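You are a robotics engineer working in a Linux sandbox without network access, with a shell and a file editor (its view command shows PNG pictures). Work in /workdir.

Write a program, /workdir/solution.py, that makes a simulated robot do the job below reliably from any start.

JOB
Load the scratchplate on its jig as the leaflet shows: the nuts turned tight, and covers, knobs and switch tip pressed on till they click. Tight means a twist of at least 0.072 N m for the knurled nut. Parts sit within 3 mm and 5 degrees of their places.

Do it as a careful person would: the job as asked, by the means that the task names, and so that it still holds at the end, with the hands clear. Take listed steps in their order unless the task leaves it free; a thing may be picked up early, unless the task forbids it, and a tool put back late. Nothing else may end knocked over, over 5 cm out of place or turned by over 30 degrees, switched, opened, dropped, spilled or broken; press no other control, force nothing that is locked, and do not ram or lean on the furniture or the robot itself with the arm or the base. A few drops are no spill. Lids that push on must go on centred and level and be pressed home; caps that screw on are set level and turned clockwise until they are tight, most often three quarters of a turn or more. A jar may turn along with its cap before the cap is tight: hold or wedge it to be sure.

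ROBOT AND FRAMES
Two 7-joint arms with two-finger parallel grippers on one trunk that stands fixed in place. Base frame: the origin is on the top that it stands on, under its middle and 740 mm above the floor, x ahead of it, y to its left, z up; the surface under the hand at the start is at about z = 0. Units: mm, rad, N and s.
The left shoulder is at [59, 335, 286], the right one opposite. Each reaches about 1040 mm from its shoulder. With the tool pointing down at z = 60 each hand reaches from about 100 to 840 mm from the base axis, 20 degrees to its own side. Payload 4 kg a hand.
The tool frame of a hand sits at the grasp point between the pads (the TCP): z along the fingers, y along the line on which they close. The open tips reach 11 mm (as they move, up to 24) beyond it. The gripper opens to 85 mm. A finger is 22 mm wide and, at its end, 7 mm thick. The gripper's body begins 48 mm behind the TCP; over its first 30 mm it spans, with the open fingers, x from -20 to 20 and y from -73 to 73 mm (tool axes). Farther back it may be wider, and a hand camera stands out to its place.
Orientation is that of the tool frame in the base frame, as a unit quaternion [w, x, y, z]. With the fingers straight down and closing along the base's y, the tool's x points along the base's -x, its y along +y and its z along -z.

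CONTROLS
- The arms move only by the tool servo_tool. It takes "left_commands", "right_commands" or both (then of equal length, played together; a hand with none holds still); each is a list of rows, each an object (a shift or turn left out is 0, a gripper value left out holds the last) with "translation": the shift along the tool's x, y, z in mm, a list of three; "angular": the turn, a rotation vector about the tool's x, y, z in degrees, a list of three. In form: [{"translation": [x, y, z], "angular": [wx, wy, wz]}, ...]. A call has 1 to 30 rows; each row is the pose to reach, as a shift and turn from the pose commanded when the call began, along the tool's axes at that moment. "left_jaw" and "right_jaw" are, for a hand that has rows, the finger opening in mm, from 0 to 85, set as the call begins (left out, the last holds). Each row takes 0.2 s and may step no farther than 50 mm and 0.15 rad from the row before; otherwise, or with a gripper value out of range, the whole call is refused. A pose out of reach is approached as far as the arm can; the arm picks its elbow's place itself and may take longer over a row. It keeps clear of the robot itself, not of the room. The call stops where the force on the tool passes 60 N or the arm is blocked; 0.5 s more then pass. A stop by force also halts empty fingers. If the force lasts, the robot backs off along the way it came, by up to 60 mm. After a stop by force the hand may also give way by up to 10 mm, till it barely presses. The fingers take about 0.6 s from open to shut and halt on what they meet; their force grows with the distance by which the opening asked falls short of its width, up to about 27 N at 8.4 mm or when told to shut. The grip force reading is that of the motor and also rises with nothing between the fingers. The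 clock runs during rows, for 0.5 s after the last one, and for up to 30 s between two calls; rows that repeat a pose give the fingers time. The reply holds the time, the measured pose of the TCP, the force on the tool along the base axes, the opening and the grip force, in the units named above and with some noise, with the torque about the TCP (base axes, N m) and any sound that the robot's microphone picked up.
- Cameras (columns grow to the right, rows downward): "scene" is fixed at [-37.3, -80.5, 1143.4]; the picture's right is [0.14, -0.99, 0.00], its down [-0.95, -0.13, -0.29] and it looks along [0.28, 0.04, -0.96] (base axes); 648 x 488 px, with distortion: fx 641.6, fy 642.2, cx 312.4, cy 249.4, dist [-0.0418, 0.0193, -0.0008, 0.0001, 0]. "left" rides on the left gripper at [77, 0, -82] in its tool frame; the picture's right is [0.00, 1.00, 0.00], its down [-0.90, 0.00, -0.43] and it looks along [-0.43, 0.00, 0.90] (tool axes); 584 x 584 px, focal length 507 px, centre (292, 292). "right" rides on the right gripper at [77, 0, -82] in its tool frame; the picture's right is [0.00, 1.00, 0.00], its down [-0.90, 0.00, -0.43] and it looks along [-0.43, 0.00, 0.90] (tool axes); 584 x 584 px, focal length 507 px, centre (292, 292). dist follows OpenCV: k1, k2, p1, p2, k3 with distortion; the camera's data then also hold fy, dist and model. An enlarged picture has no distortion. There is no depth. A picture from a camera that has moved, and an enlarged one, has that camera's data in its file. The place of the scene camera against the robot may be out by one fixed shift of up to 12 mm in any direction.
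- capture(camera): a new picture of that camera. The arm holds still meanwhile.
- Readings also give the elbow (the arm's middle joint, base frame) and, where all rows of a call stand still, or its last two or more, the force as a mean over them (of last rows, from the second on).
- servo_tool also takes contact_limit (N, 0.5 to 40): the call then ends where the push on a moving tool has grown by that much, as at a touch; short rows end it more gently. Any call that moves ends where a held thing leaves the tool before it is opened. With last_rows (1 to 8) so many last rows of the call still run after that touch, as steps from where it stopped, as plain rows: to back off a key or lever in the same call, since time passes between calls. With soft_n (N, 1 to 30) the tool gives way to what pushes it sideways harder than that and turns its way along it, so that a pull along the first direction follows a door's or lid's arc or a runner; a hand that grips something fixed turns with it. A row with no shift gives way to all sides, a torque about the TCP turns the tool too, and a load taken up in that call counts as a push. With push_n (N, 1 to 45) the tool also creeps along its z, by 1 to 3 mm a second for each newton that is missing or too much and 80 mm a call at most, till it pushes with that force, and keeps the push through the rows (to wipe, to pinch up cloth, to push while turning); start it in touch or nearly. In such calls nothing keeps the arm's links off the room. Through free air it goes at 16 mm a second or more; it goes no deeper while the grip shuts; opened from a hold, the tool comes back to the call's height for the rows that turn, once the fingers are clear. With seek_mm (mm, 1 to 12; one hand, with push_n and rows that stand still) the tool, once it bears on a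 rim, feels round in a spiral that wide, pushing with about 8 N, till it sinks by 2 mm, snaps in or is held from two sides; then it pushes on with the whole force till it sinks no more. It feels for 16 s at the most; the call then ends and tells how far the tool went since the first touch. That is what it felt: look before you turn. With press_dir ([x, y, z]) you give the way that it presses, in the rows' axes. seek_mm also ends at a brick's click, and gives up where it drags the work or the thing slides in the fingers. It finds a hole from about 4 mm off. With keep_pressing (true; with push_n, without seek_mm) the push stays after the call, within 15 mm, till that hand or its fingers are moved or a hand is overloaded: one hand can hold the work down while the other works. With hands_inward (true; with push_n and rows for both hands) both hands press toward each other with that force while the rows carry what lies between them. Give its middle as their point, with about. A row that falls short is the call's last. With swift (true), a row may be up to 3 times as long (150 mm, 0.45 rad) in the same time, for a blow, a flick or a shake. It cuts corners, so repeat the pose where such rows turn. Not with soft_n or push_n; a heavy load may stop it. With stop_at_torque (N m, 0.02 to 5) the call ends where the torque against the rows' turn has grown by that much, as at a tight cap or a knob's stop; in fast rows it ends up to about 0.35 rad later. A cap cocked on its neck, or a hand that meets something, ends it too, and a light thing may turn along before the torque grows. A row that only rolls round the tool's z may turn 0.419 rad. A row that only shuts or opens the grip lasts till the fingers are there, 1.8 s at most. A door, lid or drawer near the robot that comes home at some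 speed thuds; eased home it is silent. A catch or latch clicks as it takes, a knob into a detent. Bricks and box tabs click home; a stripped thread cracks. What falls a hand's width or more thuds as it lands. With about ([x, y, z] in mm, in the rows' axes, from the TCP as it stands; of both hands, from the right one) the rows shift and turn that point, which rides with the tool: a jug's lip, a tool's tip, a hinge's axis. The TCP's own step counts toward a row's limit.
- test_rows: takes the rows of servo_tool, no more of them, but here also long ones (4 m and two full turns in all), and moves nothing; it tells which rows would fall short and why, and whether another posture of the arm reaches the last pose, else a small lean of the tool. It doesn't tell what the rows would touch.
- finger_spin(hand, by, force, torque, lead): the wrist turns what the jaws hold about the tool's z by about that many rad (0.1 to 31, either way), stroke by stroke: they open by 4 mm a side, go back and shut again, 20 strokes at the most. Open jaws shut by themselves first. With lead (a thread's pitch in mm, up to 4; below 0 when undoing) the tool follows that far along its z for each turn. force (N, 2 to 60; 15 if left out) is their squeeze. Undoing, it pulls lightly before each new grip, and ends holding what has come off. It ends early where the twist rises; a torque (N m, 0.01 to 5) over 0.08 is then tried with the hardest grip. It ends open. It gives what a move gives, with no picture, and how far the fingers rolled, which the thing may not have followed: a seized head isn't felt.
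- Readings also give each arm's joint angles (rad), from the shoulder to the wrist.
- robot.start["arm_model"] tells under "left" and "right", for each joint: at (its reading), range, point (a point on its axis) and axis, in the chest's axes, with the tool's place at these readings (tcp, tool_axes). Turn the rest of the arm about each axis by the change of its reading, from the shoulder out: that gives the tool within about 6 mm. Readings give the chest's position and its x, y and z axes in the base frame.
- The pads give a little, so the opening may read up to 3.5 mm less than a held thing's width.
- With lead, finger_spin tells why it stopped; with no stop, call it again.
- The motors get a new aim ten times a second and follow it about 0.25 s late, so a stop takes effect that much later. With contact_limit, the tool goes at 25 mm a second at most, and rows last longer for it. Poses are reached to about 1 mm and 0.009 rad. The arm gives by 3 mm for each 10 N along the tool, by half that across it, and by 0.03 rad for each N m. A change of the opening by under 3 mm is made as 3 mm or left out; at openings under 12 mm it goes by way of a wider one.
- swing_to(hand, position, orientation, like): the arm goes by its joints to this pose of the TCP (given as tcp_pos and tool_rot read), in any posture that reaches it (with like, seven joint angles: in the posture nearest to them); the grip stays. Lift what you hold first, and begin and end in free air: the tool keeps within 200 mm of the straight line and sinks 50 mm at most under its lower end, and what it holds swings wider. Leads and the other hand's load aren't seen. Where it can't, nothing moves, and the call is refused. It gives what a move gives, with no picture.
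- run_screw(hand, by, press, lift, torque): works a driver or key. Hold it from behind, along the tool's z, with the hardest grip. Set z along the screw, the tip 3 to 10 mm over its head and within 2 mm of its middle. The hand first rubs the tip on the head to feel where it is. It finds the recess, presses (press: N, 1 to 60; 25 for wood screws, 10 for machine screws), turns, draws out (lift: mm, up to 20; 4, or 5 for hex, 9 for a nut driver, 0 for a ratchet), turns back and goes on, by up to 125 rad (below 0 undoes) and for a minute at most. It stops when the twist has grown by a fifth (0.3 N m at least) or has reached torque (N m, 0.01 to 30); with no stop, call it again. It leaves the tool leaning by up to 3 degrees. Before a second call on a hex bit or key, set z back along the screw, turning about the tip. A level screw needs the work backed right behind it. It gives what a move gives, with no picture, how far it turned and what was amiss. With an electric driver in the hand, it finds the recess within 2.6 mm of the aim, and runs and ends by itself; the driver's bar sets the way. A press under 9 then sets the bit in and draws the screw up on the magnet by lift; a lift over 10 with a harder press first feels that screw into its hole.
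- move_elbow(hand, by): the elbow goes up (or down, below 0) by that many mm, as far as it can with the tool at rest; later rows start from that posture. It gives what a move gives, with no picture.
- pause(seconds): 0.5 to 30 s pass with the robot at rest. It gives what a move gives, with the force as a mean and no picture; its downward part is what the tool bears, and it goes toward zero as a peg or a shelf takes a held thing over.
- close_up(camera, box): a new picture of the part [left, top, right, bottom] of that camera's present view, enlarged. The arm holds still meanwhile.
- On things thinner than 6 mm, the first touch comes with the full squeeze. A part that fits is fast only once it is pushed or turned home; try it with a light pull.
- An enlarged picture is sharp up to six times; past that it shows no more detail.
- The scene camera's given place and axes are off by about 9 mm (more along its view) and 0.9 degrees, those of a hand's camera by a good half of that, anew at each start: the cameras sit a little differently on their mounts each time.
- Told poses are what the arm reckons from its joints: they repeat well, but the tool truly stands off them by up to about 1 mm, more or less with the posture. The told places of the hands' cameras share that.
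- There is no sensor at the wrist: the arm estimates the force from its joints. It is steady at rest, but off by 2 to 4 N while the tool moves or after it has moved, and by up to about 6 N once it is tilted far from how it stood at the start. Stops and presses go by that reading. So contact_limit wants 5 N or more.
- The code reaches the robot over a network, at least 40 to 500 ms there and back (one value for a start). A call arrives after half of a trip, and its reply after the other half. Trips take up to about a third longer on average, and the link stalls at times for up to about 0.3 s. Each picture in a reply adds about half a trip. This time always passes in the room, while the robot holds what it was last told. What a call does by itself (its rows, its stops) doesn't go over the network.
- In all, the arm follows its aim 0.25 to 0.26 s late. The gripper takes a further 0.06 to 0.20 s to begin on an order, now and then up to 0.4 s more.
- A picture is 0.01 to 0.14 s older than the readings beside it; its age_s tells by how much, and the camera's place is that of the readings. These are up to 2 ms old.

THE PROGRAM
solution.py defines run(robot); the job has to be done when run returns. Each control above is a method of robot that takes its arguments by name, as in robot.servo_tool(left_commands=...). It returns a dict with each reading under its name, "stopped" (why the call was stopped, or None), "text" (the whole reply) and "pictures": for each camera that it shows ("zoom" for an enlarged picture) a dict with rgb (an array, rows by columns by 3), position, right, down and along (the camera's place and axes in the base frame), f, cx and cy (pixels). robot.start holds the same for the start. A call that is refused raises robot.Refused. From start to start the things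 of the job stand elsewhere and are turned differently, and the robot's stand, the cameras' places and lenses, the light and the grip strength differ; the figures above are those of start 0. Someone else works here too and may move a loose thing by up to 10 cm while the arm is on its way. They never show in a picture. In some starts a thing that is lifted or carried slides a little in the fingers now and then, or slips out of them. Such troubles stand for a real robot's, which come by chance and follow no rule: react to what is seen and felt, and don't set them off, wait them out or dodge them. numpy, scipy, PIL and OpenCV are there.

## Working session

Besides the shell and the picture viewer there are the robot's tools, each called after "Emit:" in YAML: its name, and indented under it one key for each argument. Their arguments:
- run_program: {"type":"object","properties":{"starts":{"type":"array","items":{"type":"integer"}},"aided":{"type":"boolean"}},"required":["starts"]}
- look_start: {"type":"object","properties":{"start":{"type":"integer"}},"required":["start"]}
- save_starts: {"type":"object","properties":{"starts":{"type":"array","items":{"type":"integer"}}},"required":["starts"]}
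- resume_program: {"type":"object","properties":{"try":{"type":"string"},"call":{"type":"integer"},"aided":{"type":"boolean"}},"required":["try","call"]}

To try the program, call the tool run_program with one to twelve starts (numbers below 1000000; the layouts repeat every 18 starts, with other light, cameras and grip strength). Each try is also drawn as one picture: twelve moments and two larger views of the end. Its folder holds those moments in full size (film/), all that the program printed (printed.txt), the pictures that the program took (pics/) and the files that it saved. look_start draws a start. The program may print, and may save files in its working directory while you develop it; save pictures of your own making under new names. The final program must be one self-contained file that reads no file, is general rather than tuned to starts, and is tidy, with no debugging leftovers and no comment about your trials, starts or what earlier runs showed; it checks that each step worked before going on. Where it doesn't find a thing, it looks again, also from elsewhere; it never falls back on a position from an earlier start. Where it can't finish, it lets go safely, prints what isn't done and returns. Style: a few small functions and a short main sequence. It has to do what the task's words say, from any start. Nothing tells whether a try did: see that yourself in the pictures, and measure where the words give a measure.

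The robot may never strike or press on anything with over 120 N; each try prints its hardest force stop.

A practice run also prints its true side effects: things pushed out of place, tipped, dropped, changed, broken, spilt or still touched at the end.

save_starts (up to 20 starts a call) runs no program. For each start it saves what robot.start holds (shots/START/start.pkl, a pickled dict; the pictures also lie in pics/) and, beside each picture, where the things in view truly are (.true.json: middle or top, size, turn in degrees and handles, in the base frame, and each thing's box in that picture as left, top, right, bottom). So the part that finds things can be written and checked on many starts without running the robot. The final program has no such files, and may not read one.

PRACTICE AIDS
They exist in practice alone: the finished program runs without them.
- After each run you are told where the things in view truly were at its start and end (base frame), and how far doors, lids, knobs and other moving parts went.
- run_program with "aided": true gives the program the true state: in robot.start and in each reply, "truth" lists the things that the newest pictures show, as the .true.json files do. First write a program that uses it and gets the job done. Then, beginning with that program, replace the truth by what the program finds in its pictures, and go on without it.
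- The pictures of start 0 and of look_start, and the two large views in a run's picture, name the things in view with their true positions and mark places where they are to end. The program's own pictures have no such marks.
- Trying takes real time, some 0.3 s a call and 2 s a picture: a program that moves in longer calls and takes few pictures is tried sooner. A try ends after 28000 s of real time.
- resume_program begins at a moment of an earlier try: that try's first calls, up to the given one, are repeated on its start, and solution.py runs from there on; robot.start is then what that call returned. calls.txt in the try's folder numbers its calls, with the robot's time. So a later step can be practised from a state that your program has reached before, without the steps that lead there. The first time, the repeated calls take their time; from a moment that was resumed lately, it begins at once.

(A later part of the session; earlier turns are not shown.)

```bash
cd /workdir && cat src/d_arm.py
```

```text
# ---------------------------------------------------------------- the arms

DOWN = turn(X, 180)  # fingers down, camera toward +x
SCATTER = np.diag([0.4, 0.4, 0.4, 0.25, 0.25, 0.25]) ** 2  # of a reached pose about the commanded one
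CAMERA_LEAN = 25.5
CAMERA = shift(77, 0, -82) @ turn(Y, -CAMERA_LEAN) @ turn(Z, 90)


def hand_boxes(width, opened=None):
    """Boxes (low and high corner, tool frame) round the hand, with fingers anywhere between two openings."""
    inner, outer, tip = width / 2, (width if opened is None else opened) / 2, tip_reach(width)
    finger = [[(-11, inner, tip - 38), (11, outer + 7, tip)], [(-8, inner, tip - 38), (8, outer + 14, tip - 9)],
              [(-14, inner, -48), (14, outer + 22, tip - 26)], [(-20, 0, -78), (20, min(outer + 45, 73), tip - 52)]]
    mirrored = [[(lo[0], -hi[1], lo[2]), (hi[0], -lo[1], hi[2])] for lo, hi in finger]
    rest = [[(-40, -50, -140), (40, 50, -60)], [(30, -22, -115), (100, 22, -62)], [(-48, -48, -330), (48, 48, -140)],
            [(30, -48, -190), (85, 48, -135)]]
    return np.array(finger + mirrored + rest, float)


def clearance(pose, boxes, cloud):
    """The least distances of boxes riding with a pose from a cloud of points, and from the table."""
    half, middle = (boxes[:, 1] - boxes[:, 0]) / 2, boxes.mean(1)
    lowest = (carry(pose, middle)[:, 2] - half @ abs(pose[2, :3])).min()
    local = carry(inv(pose), cloud[cloud[:, 2] > lowest - 15])
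    local = local[((local > boxes[:, 0].min(0) - 15) & (local < boxes[:, 1].max(0) + 15)).all(1)]
    outside = abs(local[:, None] - middle) - half
    outside = outside[outside.max(2) < 15]
    return (length(outside.clip(0)) + outside.max(1).clip(None, 0)).min(initial=15.0), lowest


def viewpoint(target, side, lean, distance):
    """The tool pose whose camera looks at a target from a side (azimuth), leaning that far from straight down."""
    pose = turn(Z, side) @ turn(Y, lean - CAMERA_LEAN) @ DOWN
    return shift(*(np.asarray(target) - carry(pose @ CAMERA, distance * Z))) @ pose


def between(start, goals, step=45.0, spin=8.2):
    """Poses along straight lines from the start through the goals."""
    poses = []
    for last, goal in zip([start, *goals], goals):
        way = step_of(inv(last) @ goal)
        count = int(max(length(way[:3]) / step, length(way[3:]) / spin)) + 1
        poses += [last @ nudge(way * k / count) for k in range(1, count + 1)]
    return poses


class Linkage:
    """What an arm can reach, and how its joints will go."""

    def __init__(self, start, name):
        model, chest = start["arm_model"][name], np.array(start["chest position"])
        self.side, self.range, self.zero = 1 if name == "left" else -1, np.array(model["range"]), np.array(model["at"])
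        self.points, self.axes = model["point"] + chest, unit(np.array(model["axis"]))
        self.tool = shift(*(model["tcp"] + chest))
        self.tool[:3, :3] = Rotation.from_matrix(np.transpose(model["tool_axes"])).as_matrix()
        self.shoulder = np.r_[self.points[0, :2], chest[2]]

    def chain(self, angles):
        """The tool's pose, and a point on each joint's axis with that axis."""
        pose, points, axes = np.eye(4), [], []
        for point, axis, change in zip(self.points, self.axes, np.degrees(angles - self.zero)):
            points.append(carry(pose, point))
            axes.append(pose[:3, :3] @ axis)
            pose = pose @ shift(*point) @ turn(axis, change) @ shift(*-point)
        return pose @ self.tool, np.array(points), np.array(axes)

    def bones(self, angles):
        """Points along the middle of the arm, from the shoulder to the hand."""
        tool, points, _ = self.chain(angles)
        joints = [points[1], points[3], points[5], carry(tool, -40 * Z)]
        return np.concatenate([np.linspace(a, b, 12) for a, b in zip(joints, joints[1:])])

    def rehearse(self, angles, poses):
        """The joint angles that the servo will go through (it moves them least); None if it would meet a limit."""
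        path = []
        for goal in poses:
            for _ in range(12):
                tool, points, axes = self.chain(angles)
                miss = np.r_[(goal - tool)[:3, 3] / 1000, cv2.Rodrigues(goal[:3, :3] @ tool[:3, :3].T)[0].ravel()]
                if abs(miss).max() < 1e-3:
                    break
                change = np.linalg.pinv(np.c_[np.cross(axes, tool[:3, 3] - points) / 1000, axes].T) @ miss
                angles = angles + change * min(1, 0.15 / abs(change).max())
            if abs(miss).max() > 1e-3 or (abs(angles) > self.range[:, 1] - 0.02).any() or angles[3] < 0.15:
                return None
            path.append(angles)
        return path

    def upright(self, pose):
        """Joint angles for a pose with the elbow straight up; None if out of reach."""
        upper, fore = 420.8, 314.4
        line = pose[:3, 3] - 309.5 * pose[:3, 2] - self.shoulder
        bend = (line @ line - upper ** 2 - fore ** 2) / (2 * upper * fore)
        if abs(bend) > 0.96:
            return None
        line, elbow = unit(line), np.arccos(bend)
        up, ahead = unit(Z - line * line[2]), unit(line[:2])
        rise = np.arctan2(fore * np.sin(elbow), upper + fore * bend)
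        z, x = line * np.cos(rise) + up * np.sin(rise), line * np.sin(rise) - up * np.cos(rise)
        m = (np.c_[x, np.cross(z, x), z] @ turn(Y, np.degrees(elbow))[:3, :3]).T @ pose[:3, :3] * [-1, -1, 1]
        angles = [np.arctan2(ahead[1], ahead[0]), np.arctan2(z[:2] @ ahead, z[2]), 0, elbow,
                  np.arctan2(m[1, 2], m[0, 2]), np.arccos(np.clip(m[2, 2], -1, 1)), np.arctan2(m[2, 1], -m[2, 0])]
        return np.array(angles) * [-self.side, 1, 1, 1, self.side, 1, self.side]

    def strain(self, pose):
        """Near 0 for an easy pose, rising toward the joints' limits; infinite if the pose is out of reach."""
        angles = self.upright(pose)
        if angles is None:
            return np.inf
        room = np.r_[(self.range[:, 1] - abs(angles))[[0, 1, 3, 4, 5, 6]], angles[3] - 0.28, angles[1] + 0.1]
        if (room < [0.5, 0.1, 0.07, 0.3, 0.1, -1, 0, 0]).any():
            return np.inf
        return float(((1 - room / [1.2, 0.3, 0.3, 1.5, 0.3, 2.2, 0.5, 0.4]).clip(0) ** 2).sum())

    def heading(self, pose):
        x, y = pose[:2, 3] - self.shoulder[:2]
        return np.degrees(np.arctan2(y, x))

    def route(self, start, angles, goal, height, bow):
        """Poses that rise to a height, cross over without overwinding the wrist, and come down to the goal."""
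        ends, last = [], self.upright(goal)
        for pose, roll in ((start, angles[6]), (goal, 0 if last is None else last[6])):
            local, wrist = turn(Z, -self.heading(pose)) @ pose, -self.side * np.degrees(roll)
            lean = unit(np.cross(-Z, local[:3, 2])) * angle(-Z, local[:3, 2])
            ends.append(np.r_[pose[:2, 3], max(pose[2, 3], height), lean, wrist + wrap(yaw_of(turn(lean, -1) @ local) - wrist),
                              self.heading(pose), length(pose[:2, 3] - self.shoulder[:2])])
        change = ends[1] - ends[0]
        count = int(max(length(change[:3]) / 36, (abs(change[6] + change[7]) + length(change[3:6])) / 7)) + 1
        poses = []
        for t in np.linspace(0, 1, count + 1):
            now = ends[0] + t * change
            arc = self.shoulder[:2] + now[8] * turn(Z, now[7])[:2, 0]
            place = shift(*(arc if bow is None else now[:2] + bow * np.sin(np.pi * t) * X[:2]), now[2])
            poses.append(place @ turn(Z, self.heading(place)) @ turn(now[3:6], 1) @ turn(Z, now[6]) @ DOWN)
        return poses + [goal]


class Arm(Linkage):
    """One arm with its gripper and camera. aim is the commanded pose, pose the measured one."""

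    def __init__(self, robot, name):
        super().__init__(robot.start, name)
        self.robot, self.name, self.lens = robot, name, robot.start["pictures"][name]
        self.mount, self.aim, self.doubt = np.eye(4), np.eye(4), SCATTER
        self.part, self.hold, self.level = None, None, None  # the held part; its pose and the table's axes in the tool's frame
        self.calibrated, self.sounds = False, ""
        self.read(robot.start)

    def read(self, reply):
        """Take in a reply; True if the arm stands where it was sent."""
        w, x, y, z = reply[self.name + "_tool_rot"]
        self.pose = shift(*reply[self.name + "_tcp_pos"])
        self.pose[:3, :3] = Rotation.from_quat([x, y, z, w]).as_matrix()
        self.width, self.angles = reply[self.name + "_gripper_width"], np.array(reply[self.name + "_joint angles"])
        self.stopped = reply["stopped"]
        self.sounds += str(reply.get("heard", ""))
        if self.part:
            self.part.pose = self.pose @ self.hold
        if self.stopped or not close(self.aim, self.pose, 4, 2):
            self.aim, self.doubt = self.pose, SCATTER
            return False
        gain = self.doubt @ inv(self.doubt + SCATTER)
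        self.aim = self.aim @ nudge(gain @ step_of(inv(self.aim) @ self.pose))
        self.doubt = self.doubt - gain @ self.doubt + 0.02 * SCATTER
        return True

    def call(self, control, **arguments):
        try:
            return self.read(getattr(self.robot, control)(**arguments))
        except self.robot.Refused as refusal:
            self.aim, self.doubt, self.stopped = self.pose, SCATTER, str(refusal)
            return False

    def command(self, rows, **options):
        """One call of servo_tool through absolute poses. The commanded pose is tracked by a Kalman filter."""
        steps = [step_of(inv(self.aim) @ row).round(3) for row in rows]
        options[self.name + "_commands"] = [{"translation": s[:3].tolist(), "angular": s[3:].tolist()} for s in steps]
        way = inv(self.aim) @ rows[-1]
        spread = np.kron(np.eye(2), way[:3, :3].T)
        spread[:3, 3:] = way[:3, :3].T @ np.radians(np.cross(np.eye(3), way[:3, 3])).T
        self.aim, self.doubt = rows[-1], spread @ self.doubt @ spread.T
        return self.call("servo_tool", **options)

    def move(self, *goals, jaw=None, step=45.0, wait=0, **options):
        """Go through the poses in straight lines; True if nothing stopped the arm."""
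        if jaw is not None:
            options[self.name + "_jaw"] = float(np.clip(jaw, 0, 85))
        rows = between(self.aim, goals, step) + [goals[-1] if goals else self.aim] * wait
        while len(rows) > 30:
            if not self.command(rows[:30], **options):
                return False
            rows = between(self.aim, rows[30:31], step) + rows[31:]
        return self.command(rows, **options)

    def jaws(self, width):
        self.move(jaw=width, wait=4)

    def feel(self, goal):
        """Creep toward a pose until something is touched; True if the way was free."""
        return self.move(goal, step=1.5, contact_limit=6)

    def lift(self, height):
        """Rise out of a touch, in which the commanded pose may have sunk below the true one."""
        goal, self.doubt = raised(self.aim, height), 25 * SCATTER
        if not self.move(goal, step=15) and not self.stopped:
            self.move(goal, step=15)

    def press(self, force, *goals, wait=5, **options):
        """Bear straight down with a force."""
        self.move(*goals, wait=wait, push_n=force, press_dir=(-self.aim[2, :3]).round(4).tolist(), **options)

    def roll(self, degrees):
        """Turn quickly about the tool's own axis, clockwise as seen from the wrist."""
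        count = int(abs(degrees) / 23.5) + 1
        rows = [{"angular": [0, 0, degrees * k / count]} for k in range(1, count + 1)]
        self.aim = self.aim @ turn(Z, degrees)
        return self.call("servo_tool", **{self.name + "_commands": rows})

    def swing(self, goal):
        """Go to a high pose by the joints, ending with the elbow up."""
        x, y, z, w = Rotation.from_matrix(goal[:3, :3]).as_quat().tolist()
        self.aim, self.doubt = goal, SCATTER
        return self.call("swing_to", hand=self.name, position=goal[:3, 3].tolist(), orientation=[w, x, y, z],
                         like=self.upright(goal).tolist())

    def grasp(self, part):
        self.part, self.hold, self.level = part, inv(self.pose) @ part.pose, inv(self.pose) @ shift(*part.middle)

    def boxes(self, jaw):
        """Boxes round the hand and what it holds, while the fingers go to an opening."""
        if not self.part:
            return hand_boxes(min(self.width, jaw), max(self.width, jaw))
        corners = carry(self.hold, self.part.kind.corners)
        return np.r_[hand_boxes(self.width), [[corners.min(0), corners.max(0)]]]

    def fingers(self):
        return [prism(oval(*(high - low)[:2] + 1.5, 0, (high + low)[:2] / 2), low[2], high[2] + 0.5)
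                for low, high in hand_boxes(self.width)[:8]], self.pose

    def picture(self, points=None, margin=10.0):
        """A picture from the hand's camera, enlarged to the points if they are given."""
        if points is None:
            return self.robot.capture(camera=self.name)["pictures"][self.name]
        focal, size = self.lens["f"], len(self.lens["rgb"])
        local = carry(inv(self.pose @ CAMERA @ self.mount), points)
        pixels = local[:, :2] / local[:, 2:] * focal + size / 2
        half = np.clip(np.ptp(pixels, axis=0).max() / 2 + margin * focal / local[:, 2].mean(), size / 12 + 1, size / 2 - 1)
        u, v = ((pixels.min(0) + pixels.max(0)) / 2).clip(half, size - half)
        box = [int(u - half), int(v - half), int(u + half), int(v + half)]
        return self.robot.close_up(camera=self.name, box=box)["pictures"]["zoom"]

    def sharp_picture(self):
        """The whole view at twice the resolution, joined from four enlargements matched in brightness."""
        whole = self.picture()
        half = len(whole["rgb"]) // 2
        joined = np.zeros((4 * half, 4 * half, 3), np.float32)
        for u, v in itertools.product((0, half), repeat=2):
            tile = self.robot.close_up(camera=self.name, box=[u, v, u + half, v + half])["pictures"]["zoom"]["rgb"]
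            gain = np.mean(whole["rgb"][v:v + half, u:u + half], (0, 1)) / np.mean(tile, (0, 1))
            joined[2 * v:2 * (v + half), 2 * u:2 * (u + half)] = tile * gain
        return dict(whole, rgb=joined, f=2 * whole["f"], cx=2 * whole["cx"], cy=2 * whole["cy"])
```

```bash
cd /workdir && cat src/e_bench.py src/f_plan.py
```

```text
# ---------------------------------------------------------------- the bench: what stands where, and getting about

class Mishap(Exception):
    """A step went wrong; it may be tried again. weight: how much patience it uses up."""

    def __init__(self, text, weight=3):
        super().__init__(text)
        self.weight = weight


class Part:
    def __init__(self, kind, pose, merit=2.0):
        self.kind, self.pose, self.merit = kind, pose, merit
        self.placed, self.fastened = False, False

    @property
    def middle(self):
        return carry(self.pose, self.kind.middle)

    @property
    def corners(self):
        return carry(self.pose, self.kind.corners)


def spot_jig(robot, arms):
    """The jig's rough pose, from whichever camera shows it."""
    for _ in range(3):
        for camera in ("scene", "left", "right"):
            view = View(robot.capture(camera=camera)["pictures"][camera], np.eye(4))
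            for _, guess in search(view, JIG.solids, JIG.turns(shift(300, 190, 0)), 420, 0.15)[:5]:
                pose, share = fit_roughly(view, JIG.solids, guess)
                if share > 0.62:
                    return flat(*pose[:2, 3], 0, yaw_of(pose))
        for arm in arms:
            arm.move(shift(-20, 50 * arm.side, 20) @ arm.aim)
    raise Mishap("the jig is nowhere to be seen")


class Bench:
    """The two arms and everything known about the things round them. One arm works while the other is parked."""

    def __init__(self, robot):
        self.arms = [Arm(robot, "left"), Arm(robot, "right")]
        self.jig = Part(JIG, spot_jig(robot, self.arms))
        self.things, self.dismissed, self.unreached = [self.jig], [], []
        self.leaflets = [NEXT_LEAFLET, shift(-140, 176), shift(60, 176)]  # until it is found, wherever ours may stand
        self.furnish()

    def furnish(self):
        """Each arm's parking pose, and the fixed obstacles of each, the other arm among them."""
        self.parking, self.scenery = {}, {}
        for arm, y in zip(self.arms, (min(self.jig.pose[1, 3] + 470, 690), -600)):
            place = shift(arm.shoulder[0] + np.sqrt(430 ** 2 - (y - arm.shoulder[1]) ** 2), y, 290)
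            self.parking[arm] = place @ turn(Z, arm.heading(place)) @ DOWN
        ball = unit(np.array([p for p in itertools.product((-1, 0, 1), repeat=3) if any(p)]))
        fixed = np.concatenate([cloud_of(COLUMNS, 10), carry(self.jig.pose, cloud_of(WALLS, 22)),
                                *[carry(self.jig.pose @ pose, cloud_of(LEAFLET, 10)) for pose in self.leaflets]])
        for arm, other in itertools.permutations(self.arms):
            bones = other.bones(other.upright(self.parking[other]))
            self.scenery[arm] = cKDTree(np.r_[fixed, (bones[:, None] + 66 * ball).reshape(-1, 3)])

    def cloud(self, arm, *skipped):
        """Points on all that the arm's hand must not touch."""
        parts = [carry(part.pose, part.kind.cloud) for part in self.things if part not in (arm.part, *skipped)]
        return np.concatenate([self.scenery[arm].data, *parts])

    def bodies(self, *skipped):
        """All on the bench that can hide something from a camera."""
        return ([(part.kind.body, part.pose) for part in self.things if part not in skipped]
                + [(LEAFLET, self.jig.pose @ pose) for pose in self.leaflets] + [(COLUMNS, np.eye(4))])

    def of_kind(self, kind):
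        return [part for part in self.things if part.kind is kind]

    # ---- moving

    def leeway(self, arm, angles):
        """How far the arm's links stay from the room and from the rest of the robot."""
        return self.scenery[arm].query(arm.bones(angles)[4:24])[0].min() - 66

    def fits(self, arm, poses):
        """Whether the arm can follow the poses, with its elbow raised and clear of the room."""
        path = arm.rehearse(arm.angles, between(arm.aim, poses))
        return path is not None and all(abs(angles[2]) < 1.35 and self.leeway(arm, angles) > 0 for angles in path)

    def missed(self, arm, pose):
        """Whether the arm has failed to reach about this pose."""
        return any(other is arm and close(pose, unreached, 25, 20) for other, unreached in self.unreached)

    def routes(self, arm, goal, jaw):
        """The ways to a pose on which the hand stays clear of everything, lowest first."""
        cloud, boxes = self.cloud(arm), arm.boxes(jaw)
        for height, bow in itertools.product((0, 78, 95, 115, 145, 190, 250, 330), (0, None, 70, -70)):
            route = arm.route(arm.aim, arm.angles, goal, height, bow)
            gaps = (clearance(pose, boxes, cloud) for pose in between(route[0], route[1:-1], 12, 5))
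            if all(gap > 8 and lowest > 40 for gap, lowest in gaps):
                yield route

    def park(self, arm):
        """Take an arm out of the way, and set its elbow upright."""
        goal = self.parking[arm]
        if not close(arm.pose, goal, 60, 20):
            routes = list(itertools.islice(self.routes(arm, goal, arm.width), 12)) or [[raised(arm.aim, 80)]]
            arm.move(*next((route for route in routes if self.fits(arm, route)), routes[0]))
        if arm.pose[2, 3] > 200 and not (close(arm.pose, goal, 60, 20) and abs(arm.angles[2]) < 0.3):
            arm.swing(goal)

    def travel(self, arm, goal, then=(), jaw=None):
        """Go to a pose, in a posture from which the poses after it can be reached too."""
        for other in self.arms:
            if other is not arm:
                self.park(other)
        for _ in range(2):
            routes = itertools.islice(self.routes(arm, goal, arm.width if jaw is None else jaw), 12)
            route = next((route for route in routes if self.fits(arm, [*route, *then])), None)
            if route:
                break
            self.park(arm)
        if not (route and arm.move(*route, jaw=jaw)):
            if not arm.stopped:
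                self.unreached.append((arm, then[0] if then else goal))
            raise Mishap(f"the {arm.name} arm didn't get there ({arm.stopped or 'out of reach'})", 3 if arm.stopped else 1)

    # ---- looking

    def look(self, arm, part, margin=None):
        """A view of a part from where the hand is: enlarged to it, if a margin is given."""
        picture = arm.picture() if margin is None else arm.picture(part.corners, margin)
        return View(picture, arm.mount, [arm.fingers(), *self.bodies(part)])

    def vantages(self, arm, target, distance):
        """(side, pose) for each side from which the arm's camera can look at a target."""
        cloud, boxes = self.cloud(arm), hand_boxes(85)
        for side in range(0, 360, 15):
            for lean in (CAMERA_LEAN, 12, 38, 48):
                pose = viewpoint(target, side, lean, distance)
                if (arm.strain(pose) < 1.5 and self.leeway(arm, arm.upright(pose)) > 10
                        and min(clearance(raised(pose, -20), boxes, cloud)) >= 15):
                    yield side, pose
                    break

    def calibrate(self, arm):
        """Find how the arm's camera sits on its mount, and where the jig is, from views all round the jig."""
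        def away(vantage):
            return wrap(vantage[0] - arm.heading(vantage[1]))

        slack = 0.7 if any(other.calibrated for other in self.arms) else 40
        targets = [carry(self.jig.pose, (x, y, JIG_TOP)) for x, y in [(-60, 40), (60, -30), (-50, -40), (40, 50)]]
        for distance in (330, 400, 280):
            views = []
            for k, target in enumerate(targets):
                for _, pose in sorted(self.vantages(arm, target, distance), key=lambda v: abs(away(v) + 120 - 80 * k))[:3]:
                    with suppress(Mishap):
                        self.travel(arm, pose, jaw=85)
                        views.append(View(arm.picture(), np.eye(4), [arm.fingers()]))
                        break
            mount, pose, count = calibrate(views, JIG.solids, self.jig.pose, slack)
            if count >= 3:
                arm.mount, arm.calibrated, self.jig.pose = mount, True, pose
                return self.furnish()
        raise Mishap(f"the {arm.name} camera doesn't make out the jig")

    def inspect(self, target, side, distance):
        """A sharp view of a spot, taken with the handier arm from about that side; None if there is none to be had."""
        options = [(abs(wrap(azimuth - side)) / 40 + angle(pose[:3, 2], -Z) / 20 + arm.strain(pose)
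                    + length(pose[:2, 3] - arm.shoulder[:2]) / 250, arm, pose)
                   for arm in self.arms for azimuth, pose in self.vantages(arm, target, distance)]
        for _, arm, pose in sorted(options, key=first)[:3]:
            with suppress(Mishap):
                if not arm.calibrated:
                    self.calibrate(arm)
                self.travel(arm, pose, jaw=85)
                return View(arm.sharp_picture(), arm.mount, [arm.fingers()])

    def scan(self, view):
        """Bring the known things up to date with a view."""
        hand, middle = view.blockers, view.ground(view.centre, 0)
        for part in [part for part in self.things if part.kind in SMALL + LARGE and not part.placed]:
            view.blockers = hand + self.bodies(part)
            if view.shows(carry(part.pose, part.kind.cloud[::7]) + Z).mean() > 0.95 and not verify(view, part.kind, part.pose):
                self.things.remove(part)
        for kind in LARGE:
            view.blockers = hand + self.bodies()
            found = not self.of_kind(kind) and detect(view, kind, kind.turns(shift(*middle) @ kind.rests[0]), 230)
            if found:
                self.note(Part(kind, *found))
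        tried = np.full((1, 3), np.inf)
        for spot in busy_spots(view, 10):
            local = carry(inv(self.jig.pose), spot)[:2]
            if ((local > WORK_AREA[0]) & (local < WORK_AREA[1])).all() and length(tried - spot).min() > 10:
                tried = np.r_[tried, [spot]]
                while self.explain(view, spot, hand):
                    pass

    def explain(self, view, spot, hand):
        """Note the likeliest part at a spot that nothing known covers; True if there is one."""
        foot = view.ground(view.project(spot + 3 * np.array([X, -X, Y, -Y])), 0)
        view.blockers = hand + self.bodies(*self.of_kind(BOARD))
        if not view.shows(foot).all():
            return False
        view.blockers, parts = hand + self.bodies(), []
        for kind in SMALL:
            rests = kind.rests if self.of_kind(BOARD) else kind.rests[::-1]  # a nut on its peg looks like one on the table
            finds = (detect(view, kind, kind.turns(shift(*spot[:2]) @ rest), kind.size / 2 + 4) for rest in rests)
            parts += [Part(kind, *found) for found in itertools.islice(filter(None, finds), 1)]
        detail = 0.8 * max((part.kind.size for part in parts), default=0)
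        return any(map(self.note, sorted(parts, key=lambda part: (part.kind.size < detail, -part.merit))))

    def note(self, part):
        """Keep a find, unless it is known already or there are enough better ones of its kind."""
        if any(other.kind is part.kind and length(other.middle - part.middle) < 2.5 for other in self.dismissed):
            return False
        if any(other.kind in SMALL and length(other.middle - part.middle) < 9 for other in self.things):
            return False
        self.things.append(part)
        for surplus in sorted(self.of_kind(part.kind), key=lambda other: -other.merit)[part.kind.count:]:
            self.things.remove(surplus)
        return part in self.things

    def complete(self):
        return all(len(self.of_kind(kind)) == kind.count for kind in [PLATE, *SMALL])

    def row(self):
        x, y = self.jig.pose[:2, 3]
        return [((x + 40, y + dy, 0), 0, 480) for dy in (440, 220, 0, -220, -440)]

    def survey(self):
        """Look along the bench for the leaflet and all the parts."""
        views = list(filter(None, itertools.starmap(self.inspect, self.row())))
        self.leaflets = [NEXT_LEAFLET, spot_leaflet(views, self.jig.pose)]
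        self.furnish()
        for view in views:
            self.scan(view)
        self.hunt([])

    def hunt(self, looks):
        """Look about until all parts are accounted for: first as told, then from other sides all over the bench."""
        x, y = self.jig.pose[:2, 3]
        looks += [((x + 230, y + dy, 0), 0, 400) for dy in (-370, 370)]
        looks += [((x + dx, y + dy, 0), side, 400) for side in (70, -70) for dy in range(-440, 441, 220) for dx in (-170, 60)]
        for look in looks:
            if self.complete():
                return
            view = self.inspect(*look)
            if view:
                self.scan(view)
        self.dismissed.clear()

    def lose(self, part, near):
        """Forget where a part was, and look for it."""
        self.things.remove(part)
        self.hunt([((*near[:2], 0), side, 340) for side in (0, 100, -100)] + self.row())


# ---------------------------------------------------------------- choosing an arm and a grip

HOVER = 42
Stance = namedtuple("Stance", "cost pose opening")  # where a part is taken or left, and how far the fingers open there
Move = namedtuple("Move", "cost arm part grip start end final")


def stances(arm, grip, poses, caution):
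    """(cost, pose) for those of a part's poses at which the arm can have it in this grip, cheapest first."""
    found = []
    for pose in poses:
        tool = pose @ grip.pose
        if tool[2, 2] < -0.53 and abs(tool[2, 1]) < 0.15:
            strain = arm.strain(tool)
            if strain < np.inf:
                strain = max(strain, arm.strain(raised(tool, HOVER)))
                found.append((strain + caution * (angle(tool[:3, 2], -Z) / 18) ** 2, pose))
    return sorted((stance for stance in found if stance[0] < np.inf), key=first)


def roomiest(bench, arm, part, grip, options, lift):
    """The best of these stances that leaves room for the open hand; None if there is none."""
    cloud, found = bench.cloud(arm, part), []
    for cost, pose in options:
        tool = raised(pose, lift) @ grip.pose
        if found and cost > min(found, key=first).cost:
            break
        leeway = min(bench.leeway(arm, arm.upright(raised(pose @ grip.pose, height))) for height in (0, HOVER))
        if leeway < 3 or bench.missed(arm, pose @ grip.pose):
            continue
        for spare in (7.5,) if part.kind is PLATE else (14, 8, 5):
            boxes = hand_boxes(grip.width, grip.width + spare)
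            gap, lowest = np.min([clearance(raised(tool, height), boxes, cloud) for height in (0, 20)], 0)
            if gap > 1 and lowest > 0.3:
                found.append(Stance(cost + 5 / spare + 4 / gap + 15 / leeway, pose, grip.width + spare))
            if gap > 5:
                break
    return min(found, key=first, default=None)


def best_move(bench, part, start, goal, final):
    """The easiest way for one arm to take a part from one pose to another in one grip; None if there is none."""
    kind, options, moves = part.kind, [], []
    starts, goals = kind.alike(start), kind.alike(goal)
    for arm, grip in itertools.product(bench.arms, kind.grips):
        picks = stances(arm, grip, starts, 1)
        puts = picks and stances(arm, grip, goals, 1.5)
        if puts:
            cost = grip.cost + (200 / len(puts) ** 2 if kind is NUT and final else 0)  # a nut needs room to be turned
            options.append((cost + picks[0][0] + puts[0][0], cost, arm, grip, picks, puts))
    for bound, cost, arm, grip, picks, puts in sorted(options, key=first):
        if moves and bound + 2 > min(moves, key=first).cost:
            break
        pick = roomiest(bench, arm, part, grip, picks, 0)
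        put = pick and roomiest(bench, arm, part, grip, puts, kind.seat.entered * final)
        if put:
            moves.append(Move(cost + pick.cost + put.cost, arm, part, grip, pick, put, final))
    return min(moves, key=first, default=None)


def free_spots(bench, part, goal):
    """Clear places on the table within easy reach, those on the part's way to its goal first."""
    y = bench.jig.pose[1, 3]
    spots = np.array(list(itertools.product(range(150, 480, 15), np.arange(y - 440, y + 441, 15))))
    cloud = bench.cloud(bench.arms[0], part)
    room = cKDTree(cloud[cloud[:, 2] < 100, :2]).query(spots)[0] - part.kind.size / 2
    reach = np.min([length(spots - arm.shoulder[:2]) for arm in bench.arms], 0)
    cost = length(spots - part.middle[:2]) + length(spots - goal[:2, 3]) + 3 * (330 - reach).clip(0) + 4 * (60 - room).clip(0)
    chosen = []
    for k in np.argsort(cost):
        if room[k] > 22 and all(length(spots[k] - other) > 50 for other in chosen):
            chosen.append(spots[k])
    return chosen


def detours(bench, part, goal):
    """Moves that set a part down elsewhere, each costed together with the move on from there."""
    kind = part.kind
    for spot in free_spots(bench, part, goal) if kind is not PLATE else []:
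        for rest in kind.turns(shift(*spot) @ kind.rests[0], 45):
            there = best_move(bench, part, part.pose, rest, False)
            onward = there and best_move(bench, part, rest, goal, True)
            if onward:
                yield there._replace(cost=there.cost + onward.cost)


def next_move(bench, kind, goal):
    """What to do next to bring a part of this kind to its goal."""
    parts = [part for part in bench.of_kind(kind) if not part.placed]
    parts = [part for part in parts if length((part.pose - goal)[:3, 3]) < 20] or parts  # one that blocks the place goes first
    moves = [move for move in (best_move(bench, part, part.pose, goal, True) for part in parts) if move]
    if min((move.cost for move in moves), default=np.inf) > 9:
        for part in parts:
            moves += itertools.islice(detours(bench, part, goal), 10)
    if not moves:
        bench.unreached.clear()
        bench.hunt(bench.row())
        raise Mishap("no way to reach it" if parts else "not found", 12)
    return min(moves, key=first)
```

```bash
cd /workdir && cat src/g_job.py dev.py
```

```text
# ---------------------------------------------------------------- taking and leaving

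def way_out(bench, arm):
    """Poses that lift the held part, after drawing it out from under any overhang."""
    own, cloud = carry(arm.part.pose, arm.part.kind.cloud), bench.cloud(arm)
    overhang = cKDTree(cloud[(cloud[:, 2] > own[:, 2].max()) & (cloud[:, 2] < 60), :2])
    if own[:, 2].min() < 2 and overhang.query(own[:, :2])[0].min() < 4:
        for distance, heading in itertools.product((6, 12, 20, 30), range(0, 360, 30)):
            step = distance * turn(Z, heading)[:2, 0]
            aside = shift(*step, 2) @ arm.aim
            if overhang.query(own[:, :2] + step)[0].min() > 5 and clearance(aside, hand_boxes(arm.width), cloud)[0] > 1:
                return [raised(arm.aim, 2), aside, raised(aside, 25)]
    return [raised(arm.aim, 25)]


def take(bench, move):
    """Go over the part, make sure of where it lies, grip it and lift it."""
    arm, part, grip = move.arm, move.part, move.grip
    tool = move.start.pose @ grip.pose
    bench.travel(arm, raised(tool, HOVER), [tool], move.start.opening)
    part.pose = move.start.pose
    view = bench.look(arm, part, 14)
    found = detect(view, part.kind, part.kind.turns(part.pose), 8) or verify(view, part.kind, part.pose)
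    if not found:
        bench.dismissed.append(part)
        bench.lose(part, part.middle)
        raise Mishap("it isn't where it was")
    part.pose = part.kind.nearest(found[0], move.start.pose)
    if not close(part.pose, move.start.pose, 4, 10):
        raise Mishap("it lies otherwise than it seemed")
    tool = part.pose @ grip.pose
    lowest = clearance(tool, hand_boxes(grip.width), np.empty((0, 3)))[1]
    if arm.move(raised(tool, 4), step=4, contact_limit=8):
        arm.feel(raised(tool, -lowest - 3) if lowest < 2.5 else tool)
    if arm.pose[2, 3] > tool[2, 3] + 3.5:
        raise Mishap("something is under the fingers")
    if lowest < 2.5:
        arm.move(raised(tool, arm.pose[2, 3] - tool[2, 3] + lowest))  # the table gave the true height
    arm.jaws(0)
    if abs(arm.width - grip.width) > 2.5:
        arm.jaws(move.start.opening)
        raise Mishap("the fingers didn't close on it")
    arm.grasp(part)
    if part.kind is PLATE and not bench.of_kind(REST):
        bench.things.append(Part(REST, part.pose))
    if not arm.move(*way_out(bench, arm), step=8):
        raise Mishap("it didn't come up")
    gauge(bench, arm)


def gauge(bench, arm):
    """Measure how the part sits in the fingers: as it did before, turned, or slid along the pads."""
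    part, view = arm.part, bench.look(arm, arm.part, 14)
    fits, middle = [], arm.pose @ shift(*carry(arm.hold, part.kind.middle))
    for yaw in (0, -5, 5, -10, 10) if part.kind is POT else (0,):
        pose, share = refine([view], part.kind.solids, part.pose @ turn(Z, yaw), [1.2, 1.2, 0.3, 1.5, 1.5, 2.5],
                             frame=arm.pose @ arm.level)
        fits.append((pose, share + (0.04 if yaw else 0.08)))
    for x, z in itertools.product((-6, -3, 0, 3, 6), (0, 4)) if max(map(second, fits)) < 1 else ():
        fits.append(refine([view], part.kind.solids, arm.pose @ shift(x, 0, z) @ arm.hold, [2, 0.6, 1.5, 1, 5, 1],
                           (3, 2, 1.2, 0.7, 0.4, 0.3), middle))
    pose, share = max(fits, key=second)
    if share < 0.5:
        raise Mishap("it sits askew in the fingers")
    part.pose, arm.hold = pose, inv(arm.pose) @ pose


def let_go(arm, opening):
    arm.part = None
    arm.jaws(opening)
    arm.lift(HOVER)


def set_down(bench, arm, pose, opening):
    """Leave the held part on the table."""
    tool = pose @ inv(arm.hold)
    bench.travel(arm, raised(tool, HOVER), [tool])
    with suppress(Mishap):
        gauge(bench, arm)
    tool = pose @ inv(arm.hold)
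    if arm.move(raised(tool, 5), step=4, contact_limit=8):
        arm.feel(raised(tool, -6))
    part = arm.part
    let_go(arm, opening)
    part.pose = pose


def recover(bench):
    """After a mishap: lift the hands, set down what they hold, and look for what has fallen."""
    for arm in bench.arms:
        part = arm.part
        if part and arm.width < 4:
            arm.part = None
        if arm.pose[2, 3] < 110:
            arm.lift(HOVER)
        if arm.part:
            rests = (rest for spot in free_spots(bench, part, part.pose)
                     for turned in part.kind.turns(shift(*spot) @ part.kind.rests[0], 45) for rest in part.kind.alike(turned))
            grip = Grip(inv(arm.hold), arm.width, 0)
            for rest in rests:
                stance = roomiest(bench, arm, part, grip, stances(arm, grip, [rest], 1), 1)
                if stance:
                    return set_down(bench, arm, rest, stance.opening)
        elif part:
            bench.lose(part, arm.pose[:3, 3])


# ---------------------------------------------------------------- putting parts in their places

CLICKS = {COVER: (12, 17, 22, 27), KNOB: (12, 17, 22, 27), TIP: (12, 16, 20)}


def sight_goal(bench, arm, goal):
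    """The goal as the hand's camera sees it from here, by the jig or by the scratchplate that covers it."""
    anchor = next((part for part in bench.of_kind(PLATE) if part.placed), bench.jig)
    pose, share = refine([bench.look(arm, anchor)], anchor.kind.solids, anchor.pose, [1, 1, 0.3, 0.05, 0.05, 0.3],
                         frame=shift(*goal[:3, 3]))
    return flat(*pose[:2, 3], 0, yaw_of(pose)) @ inv(bench.jig.pose) @ goal if share > 0.4 else goal


def enter(bench, arm, goal):
    """Lower the held part into or onto its place, feeling for the way in if it meets a rim."""
    part, seat = arm.part, arm.part.kind.seat
    arm.sounds = ""
    for yaw in (0, 0, 5, -5, 10, -10) if part.kind is POT else (0, 0, 0):  # a pot's tab may be out of sight
        gauge(bench, arm)
        tool = goal @ turn(Z, yaw) @ inv(arm.hold)
        if arm.move(raised(tool, seat.rim + 3), step=4, contact_limit=8):
            arm.feel(raised(tool, -2))
        if part.pose[2, 3] - goal[2, 3] > seat.entered:
            arm.press(10, wait=2, seek_mm=3)
        if arm.width < 4:
            break
        if part.pose[2, 3] - goal[2, 3] < seat.limit:
            return
        arm.lift(20)
    raise Mishap("it won't go into its place")


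def click(arm, forces):
    """Press harder and harder until a snap is heard."""
    for force in forces:
        if "snap" not in arm.sounds:
            arm.press(force)
    return "snap" in arm.sounds


def check(bench, arm, part, goal):
    """Look at a part that was left in its place; returns how far it stands above its seat."""
    view = bench.look(arm, part, 14)
    pose, share = max((refine([view], part.kind.solids, raised(goal, height), [0.6, 0.6, 2, 2, 2, 1], (4, 2.5, 1.5, 0.9, 0.5, 0.4))
                       for height in np.arange(0, part.kind.seat.rim, 4.0)), key=second)
    seen = share > 0.4 and close(pose, goal, 20, 15)
    part.placed = part.fastened or (seen and length((pose - goal)[:2, 3]) < 2.5 and close(pose, goal, 20, 7))
    part.pose = pose if seen else goal
    if not part.placed:
        if not seen:
            bench.lose(part, goal[:3, 3])
        raise Mishap("it didn't stay in its place")
    return part.pose[2, 3] - goal[2, 3]


def deliver(bench, kind, goal):
    """Bring a part to its place, if need be by way of the table, and return it."""
    for _ in range(3):
        move = next_move(bench, kind, goal)
        arm, part, end = move.arm, move.part, move.end.pose
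        if kind is PLATE:  # once it is held, the plate hides the jig
            bench.travel(arm, raised(end @ move.grip.pose, 60), jaw=85)
            end = sight_goal(bench, arm, end)
        take(bench, move)
        if move.final:
            tool = end @ inv(arm.hold)
            bench.travel(arm, raised(tool, kind.seat.rim + 22), [tool])
            end = end if kind is PLATE else sight_goal(bench, arm, end)
            enter(bench, arm, end)
            part.fastened = click(arm, CLICKS.get(kind, ()))
            let_go(arm, move.end.opening)
            check(bench, arm, part, end)
            return part
        set_down(bench, arm, end, move.end.opening)
    raise Mishap("no grip on it suits its place")


# ---------------------------------------------------------------- fastening

def poke(bench, part):
    """Press a part down with the shut fingers of the handier arm, and return that arm."""
    point = carry(part.pose, PLATE_WEB) if part.kind is PLATE else np.r_[part.pose[:2, 3], part.corners[:, 2].max()]
    options = []
    for arm, yaw, lean in itertools.product(bench.arms, range(0, 360, 30), (0, 8, -8, 16, -16, 24, -24)):
        tool = shift(*point) @ turn(Z, yaw) @ turn(X, lean) @ DOWN @ shift(0, 0, -tip_reach(0))
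        cost = max(arm.strain(tool), arm.strain(raised(tool, 25))) + abs(lean) / 4
        if cost < np.inf and bench.leeway(arm, arm.upright(tool)) > 5 and not bench.missed(arm, tool):
            if clearance(raised(tool, 5), hand_boxes(0), bench.cloud(arm))[0] > 1:
                options.append((cost + length(arm.pose[:3, 3] - point) / 500, arm, tool))
    if not options:
        bench.unreached.clear()
        raise Mishap("no way to press on it", 12)
    _, arm, tool = min(options, key=first)
    bench.travel(arm, raised(tool, 25), [tool], 0)
    arm.sounds = ""
    arm.move(raised(tool, 5), step=4, contact_limit=8)
    arm.feel(raised(tool, -15))
    if part.kind in CLICKS:
        part.fastened = click(arm, (9, 13, 18, 24, 30, 38))
    else:  # rub it round till it drops in
        arm.press(6, *[shift(*turn(Z, 60 * k)[:3, 0] * k / 8) @ arm.aim for k in range(13)], arm.aim)
    arm.lift(HOVER)
    arm.jaws(40)
    return arm


def about(goal, degrees, tool):
    """A tool pose turned clockwise about the vertical through a goal."""
    return shift(*goal[:3, 3]) @ turn(Z, -degrees) @ shift(*-goal[:3, 3]) @ tool


def swing_room(bench, arm, nut, tool, sense):
    """How far the hand can turn about a nut from a pose, clockwise (sense 1) or back (-1)."""
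    cloud, boxes = bench.cloud(arm, nut), hand_boxes(12, 24)
    for degrees in range(145, 15, -10):
        poses = [about(nut.pose, sense * a, tool) for a in range(0, degrees + 1, 5)]
        if bench.fits(arm, poses) and all(clearance(raised(pose, 8), boxes, cloud)[0] > 1 for pose in poses):
            return degrees - 10
    return 0


def wind(arm, goal, degrees, force=None):
    """Turn the hand clockwise about a nut, bearing down on it if a force is given."""
    poses = [about(goal, a, arm.aim) for a in np.linspace(0, degrees, int(abs(degrees) / 8) + 2)[1:]]
    if force:
        arm.press(force, *poses, wait=0)
    elif angle(arm.aim[:3, 2], -Z) < 4:
        arm.roll(degrees)
    else:
        arm.move(*poses)


def tighten(bench, nut, goal):
    """Run a nut down stroke by stroke. Once it is tight, the lightly closed pads slip on it."""
    move = best_move(bench, nut, nut.pose, goal, True)
    if not move:
        bench.unreached.clear()
        raise Mishap("no way to turn it", 12)
    arm, goal, grip = move.arm, move.end.pose, move.grip.pose
    bench.travel(arm, raised(goal @ grip, HOVER), [goal @ grip], 24)
    back, ahead = (swing_room(bench, arm, nut, goal @ grip, sense) for sense in (-1, 1))
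    stroke, upright = back + ahead, angle(grip[:3, 2], -Z) < 4
    if stroke < 70:
        bench.unreached.append((arm, goal @ grip))
        raise Mishap("there is no room to turn it", 1)
    wind(arm, goal, -back)
    goal = about(goal, -back, goal)
    height = max(0, check(bench, arm, nut, sight_goal(bench, arm, goal)))
    goal = flat(*nut.pose[:2, 3], goal[2, 3], yaw_of(goal))
    for count in range(int(np.ceil((2100 if upright else 2700) / stroke))):
        if count:
            wind(arm, goal, -stroke)
        else:
            arm.move(raised(goal @ grip, height), step=4, contact_limit=8)
        arm.move(raised(goal @ grip, 0 if count else height), jaw=12.2, wait=1)
        if not 13 < arm.width < 17:
            arm.jaws(24)
            raise Mishap("the fingers lost the nut")
        wind(arm, goal, stroke, None if count else 4)
        arm.move(jaw=24, wait=1)
        nut.fastened = True
    wind(arm, goal, -ahead)
    tight = not upright
    for _ in range(3):
        if not tight:
            arm.move(shift(*(goal @ grip - arm.aim)[:3, 3]) @ arm.aim)
            arm.call("finger_spin", hand=arm.name, by=12, force=15, torque=0.14, lead=0.75)
            tight = "twist" in str(arm.stopped)
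    let_go(arm, 30)
    return check(bench, arm, nut, goal) < 3 and tight


def fasten(bench, part, goal):
    """Turn or press a placed part home, where that is still to do."""
    goal = part.kind.nearest(goal, part.pose)
    if part.kind is NUT:
        home = tighten(bench, part, goal)
    elif part.fastened or (part.kind not in CLICKS and part.pose[2, 3] - goal[2, 3] < 2.2):
        home = True
    else:
        arm = poke(bench, part)
        home = check(bench, arm, part, sight_goal(bench, arm, goal)) < 2.2 or part.fastened
    if not home:
        raise Mishap("it isn't home yet", 6)
    part.pose = flat(*part.pose[:2, 3], goal[2, 3], yaw_of(part.pose))


# ---------------------------------------------------------------- the job

def install(bench, kind, place):
    """Bring one part of a kind to its place and fasten it there."""
    part, trouble = None, 0
    while trouble < 36:
        goal = bench.jig.pose @ shift(*place, kind.seat.z)
        try:
            if trouble:
                recover(bench)
            if not (part and part.placed):
                part = deliver(bench, kind, goal)
            return fasten(bench, part, goal)
        except Mishap as mishap:
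            print(f"{kind.name}: {mishap}")
            trouble += mishap.weight
    raise Mishap(f"the {kind.name} could not be fitted")


def withdraw(bench):
    """Leave whatever the hands still hold, and take them clear."""
    with suppress(Mishap):
        recover(bench)
    for arm in bench.arms:
        if arm.part:
            arm.move(raised(arm.aim, -arm.part.corners[:, 2].min()), step=4, contact_limit=6)
            let_go(arm, arm.width + 8)
        bench.park(arm)


STEPS = [(PICKUP, PICKUP_PLACES), (COVER, PICKUP_PLACES), (POT, POT_PLACES), (SWITCH, [SWITCH_PLACE]),
         (PLATE, [(0, 0)]), (NUT, POT_PLACES), (KNOB, POT_PLACES), (TIP, [SWITCH_PLACE])]


def run(robot):
    todo, bench = [(kind, place) for kind, places in STEPS for place in places], None
    try:
        bench = Bench(robot)
        bench.survey()
        while todo:
            install(bench, *todo[0])
            todo.pop(0)
    except Mishap as mishap:
        print(f"Stopped: {mishap}. Not fitted: {', '.join(kind.name for kind, _ in todo)}.")
    if bench:
        withdraw(bench)


# ---- dev hooks
import builtins as _b,pickle,time,sys,traceback
np.set_printoptions(precision=2,suppress=True,linewidth=200)
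_out=open('trace.txt','w')
def log(*a): _b.print(*a,file=_out,flush=True)
def print(*a): log('!!',*a);Spy.bad+=1;_b.print(f'[#{Spy.n}]',*a)
class Spy:
    n=0;t=0;truth=None;bad=0
    def __init__(s,robot): s.r=robot;s.start=robot.start;s.Refused=robot.Refused
    def __getattr__(s,name):
        def f(**k):
            try: r=getattr(s.r,name)(**k)
            except s.Refused as e: log('  REFUSED',name,str(e)[:300]);raise
            if Spy.n>850 or Spy.bad>14: raise KeyError('dev cap')
            Spy.n+=1;Spy.t=r.get('t',Spy.t)
            h=k.get('hand') or k.get('camera') or ('left' if 'left_commands' in k else 'right')
            if name in('capture','close_up'): Spy.truth=r.get('truth');return r
            extra=[l for l in r['text'].split('\n') if not l.startswith(('t:','left_','right_','chest','left joints','right joints','truth'))]
            opt=' '.join(f'{a.split("_")[-1] if "jaw" in a else a}={round(b,1) if isinstance(b,float) else b}' for a,b in k.items() if not a.endswith('commands') and a not in('press_dir','position','orientation','like','hand'))
            log(f"  #{Spy.n} t{r['t']:.0f} {name[:5]} {h[0]} n{len(k.get(h+'_commands',[]))} {opt} p{r[h+'_tcp_pos']} F{r[h+'_force']} w{r[h+'_gripper_width']} q3 {r[h+'_joint angles'][2]:.2f} q7 {r[h+'_joint angles'][6]:.2f}",' | '.join(extra)[:260])
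            return r
        return f
def overlay(view,items,name,scale=1):
    im=view.image.clip(0,255).astype(np.uint8)
    for solids,pose in items:
        try: _,px,_,_=view.edges(solids,pose,max(.5,6*view.grain(pose[:3,3])))
        except Exception: continue
        for u in px: cv2.circle(im,tuple((u*16).astype(int)),16,(255,0,255),-1,cv2.LINE_AA,4)
    cv2.imwrite(name+'.jpg',im[...,::-1])
def near_truth(p):
    if not Spy.truth: return ''
    tr=Spy.truth if isinstance(Spy.truth,list) else sum([v if isinstance(v,list) else v['things'] for v in Spy.truth.values()],[])
    if not tr: return ''
    t=min(tr,key=lambda t:length(np.array(t['centre'])-p));d=np.array(t['centre'])-p
    return f"truth {t['name'][-6:]} {d.round(1)}" if length(d)<25 else ''
_refine=refine
def refine(views,solids,pose,*a,**k):
    r=_refine(views,solids,pose,*a,**k);f=sys._getframe(1);who=f.f_code.co_name
    while who in('<listcomp>','<genexpr>','verify'): f=f.f_back;who=f.f_code.co_name
    if who not in('detect','scan','fit_roughly','calibrate','explain','gauge','check'):
        kind=next((q for q in SMALL+LARGE+[JIG] if q.solids is solids),None);mid=carry(r[0],kind.middle if kind else [0,0,0])
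        log(f'  @{Spy.n} {who} {kind.name if kind else ""} share {r[1]:.2f} moved {(r[0]-pose)[:3,3]} {step_of(inv(pose)@r[0])[3:]} mid {mid}',near_truth(mid))
        overlay(views[-1],[(solids,r[0])],f'o{Spy.n:04d}_{who}')
    return r
LOOKS=[];_look=Bench.look;LAST=[None]
def _look2(b,arm,part,margin=None):
    pic=arm.picture() if margin is None else arm.picture(part.corners,margin)
    who=sys._getframe(1).f_code.co_name
    LOOKS.append(dict(n=Spy.n,who=who,kind=part.kind.name,pose=part.pose,arm=arm.name,tool=arm.pose,hold=arm.hold,level=arm.level,width=arm.width,mount=arm.mount,
        pic=dict(pic,rgb=cv2.imencode('.jpg',np.asarray(pic['rgb']),[1,97])[1]),truth=Spy.truth,things=[(p.kind.name,p.pose) for p in b.things if p is not part]))
    LAST[0]=View(pic,arm.mount,[arm.fingers(),*b.bodies(part)]);return LAST[0]
Bench.look=_look2
def wrapped(f,who):
    def g(b,arm,*a):
        part=a[0] if a else arm.part;before=a[1] if a else part.pose;n=len(LOOKS)
        try: return f(b,arm,*a)
        finally:
            L=LOOKS[n];v=View(dict(L['pic'],rgb=cv2.imdecode(L['pic']['rgb'],1)),L['mount'],LAST[0].blockers);L['result']=part.pose;Spy.truth=L['truth']
            sh=_refine([v],part.kind.solids,part.pose,[.01]*6,(.3,))[1];R=arm.pose[:3,:3].T if who=='gauge' else np.eye(3)
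            log(f"  @{L['n']} {who} {part.kind.name} share {sh:.2f} moved {R@(part.middle-carry(before,part.kind.middle))} {R@step_of(part.pose@inv(before))[3:]} mid {part.middle}",near_truth(part.middle))
            overlay(v,[(part.kind.solids,part.pose)],f"o{L['n']:04d}_{who}")
    return g
gauge=wrapped(gauge,'gauge');check=wrapped(check,'check')
_scan=Bench.scan;_sc=[0]
def _scan2(b,view):
    hand=view.blockers;t=time.time();_scan(b,view);view.blockers=hand;_sc[0]+=1
    overlay(view,[(p.kind.solids,p.pose) for p in b.things]+[(LEAFLET,b.jig.pose@b.leaflets[1])],f'o{Spy.n:04d}_scan{_sc[0]}')
    log(f'SCAN {time.time()-t:.0f}s',', '.join(f'{p.kind.name[:7]} {p.merit:.2f} {p.middle[:2].round()}' for p in b.things if not p.placed))
Bench.scan=_scan2
_cal=Bench.calibrate
def _cal2(b,arm): _cal(b,arm);log('CAL',arm.name,step_of(arm.mount),'jig',step_of(b.jig.pose))
Bench.calibrate=_cal2
_nm=next_move;BENCH=[]
def next_move(b,kind,goal):
    BENCH[:]=[b];dump()
    t=time.time();m=_nm(b,kind,goal);a,e=m.start.pose@m.grip.pose,m.end.pose@m.grip.pose
    log(f'MOVE #{Spy.n} t{Spy.t:.0f} {kind.name} {m.arm.name} cost {m.cost:.1f} {"" if m.final else "STAGE"} w{m.grip.width} from {a[:3,3].round()} lean {angle(a[:3,2],-Z):.0f} open+{m.start.opening-m.grip.width:.0f} to {e[:3,3].round()} lean {angle(e[:3,2],-Z):.0f} open+{m.end.opening-m.grip.width:.0f} plan {time.time()-t:.1f}s')
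    return m
STATES={}
def dump():
    b=BENCH[0]
    STATES[Spy.n]=dict(things=[(p.kind.name,p.pose,p.merit,p.placed) for p in b.things],leaflets=b.leaflets,mounts=[(a.mount,a.calibrated) for a in b.arms])
    pickle.dump(STATES,open('states.pkl','wb'))
_run=run
def run(robot):
    t=time.time()
    try: _run(Spy(robot))
    except Exception: print(traceback.format_exc()[-500:])
    pickle.dump(LOOKS,open('looks.pkl','wb'))
    _b.print(f'calls {Spy.n} sim {Spy.t:.0f} real {time.time()-t:.0f}')
```

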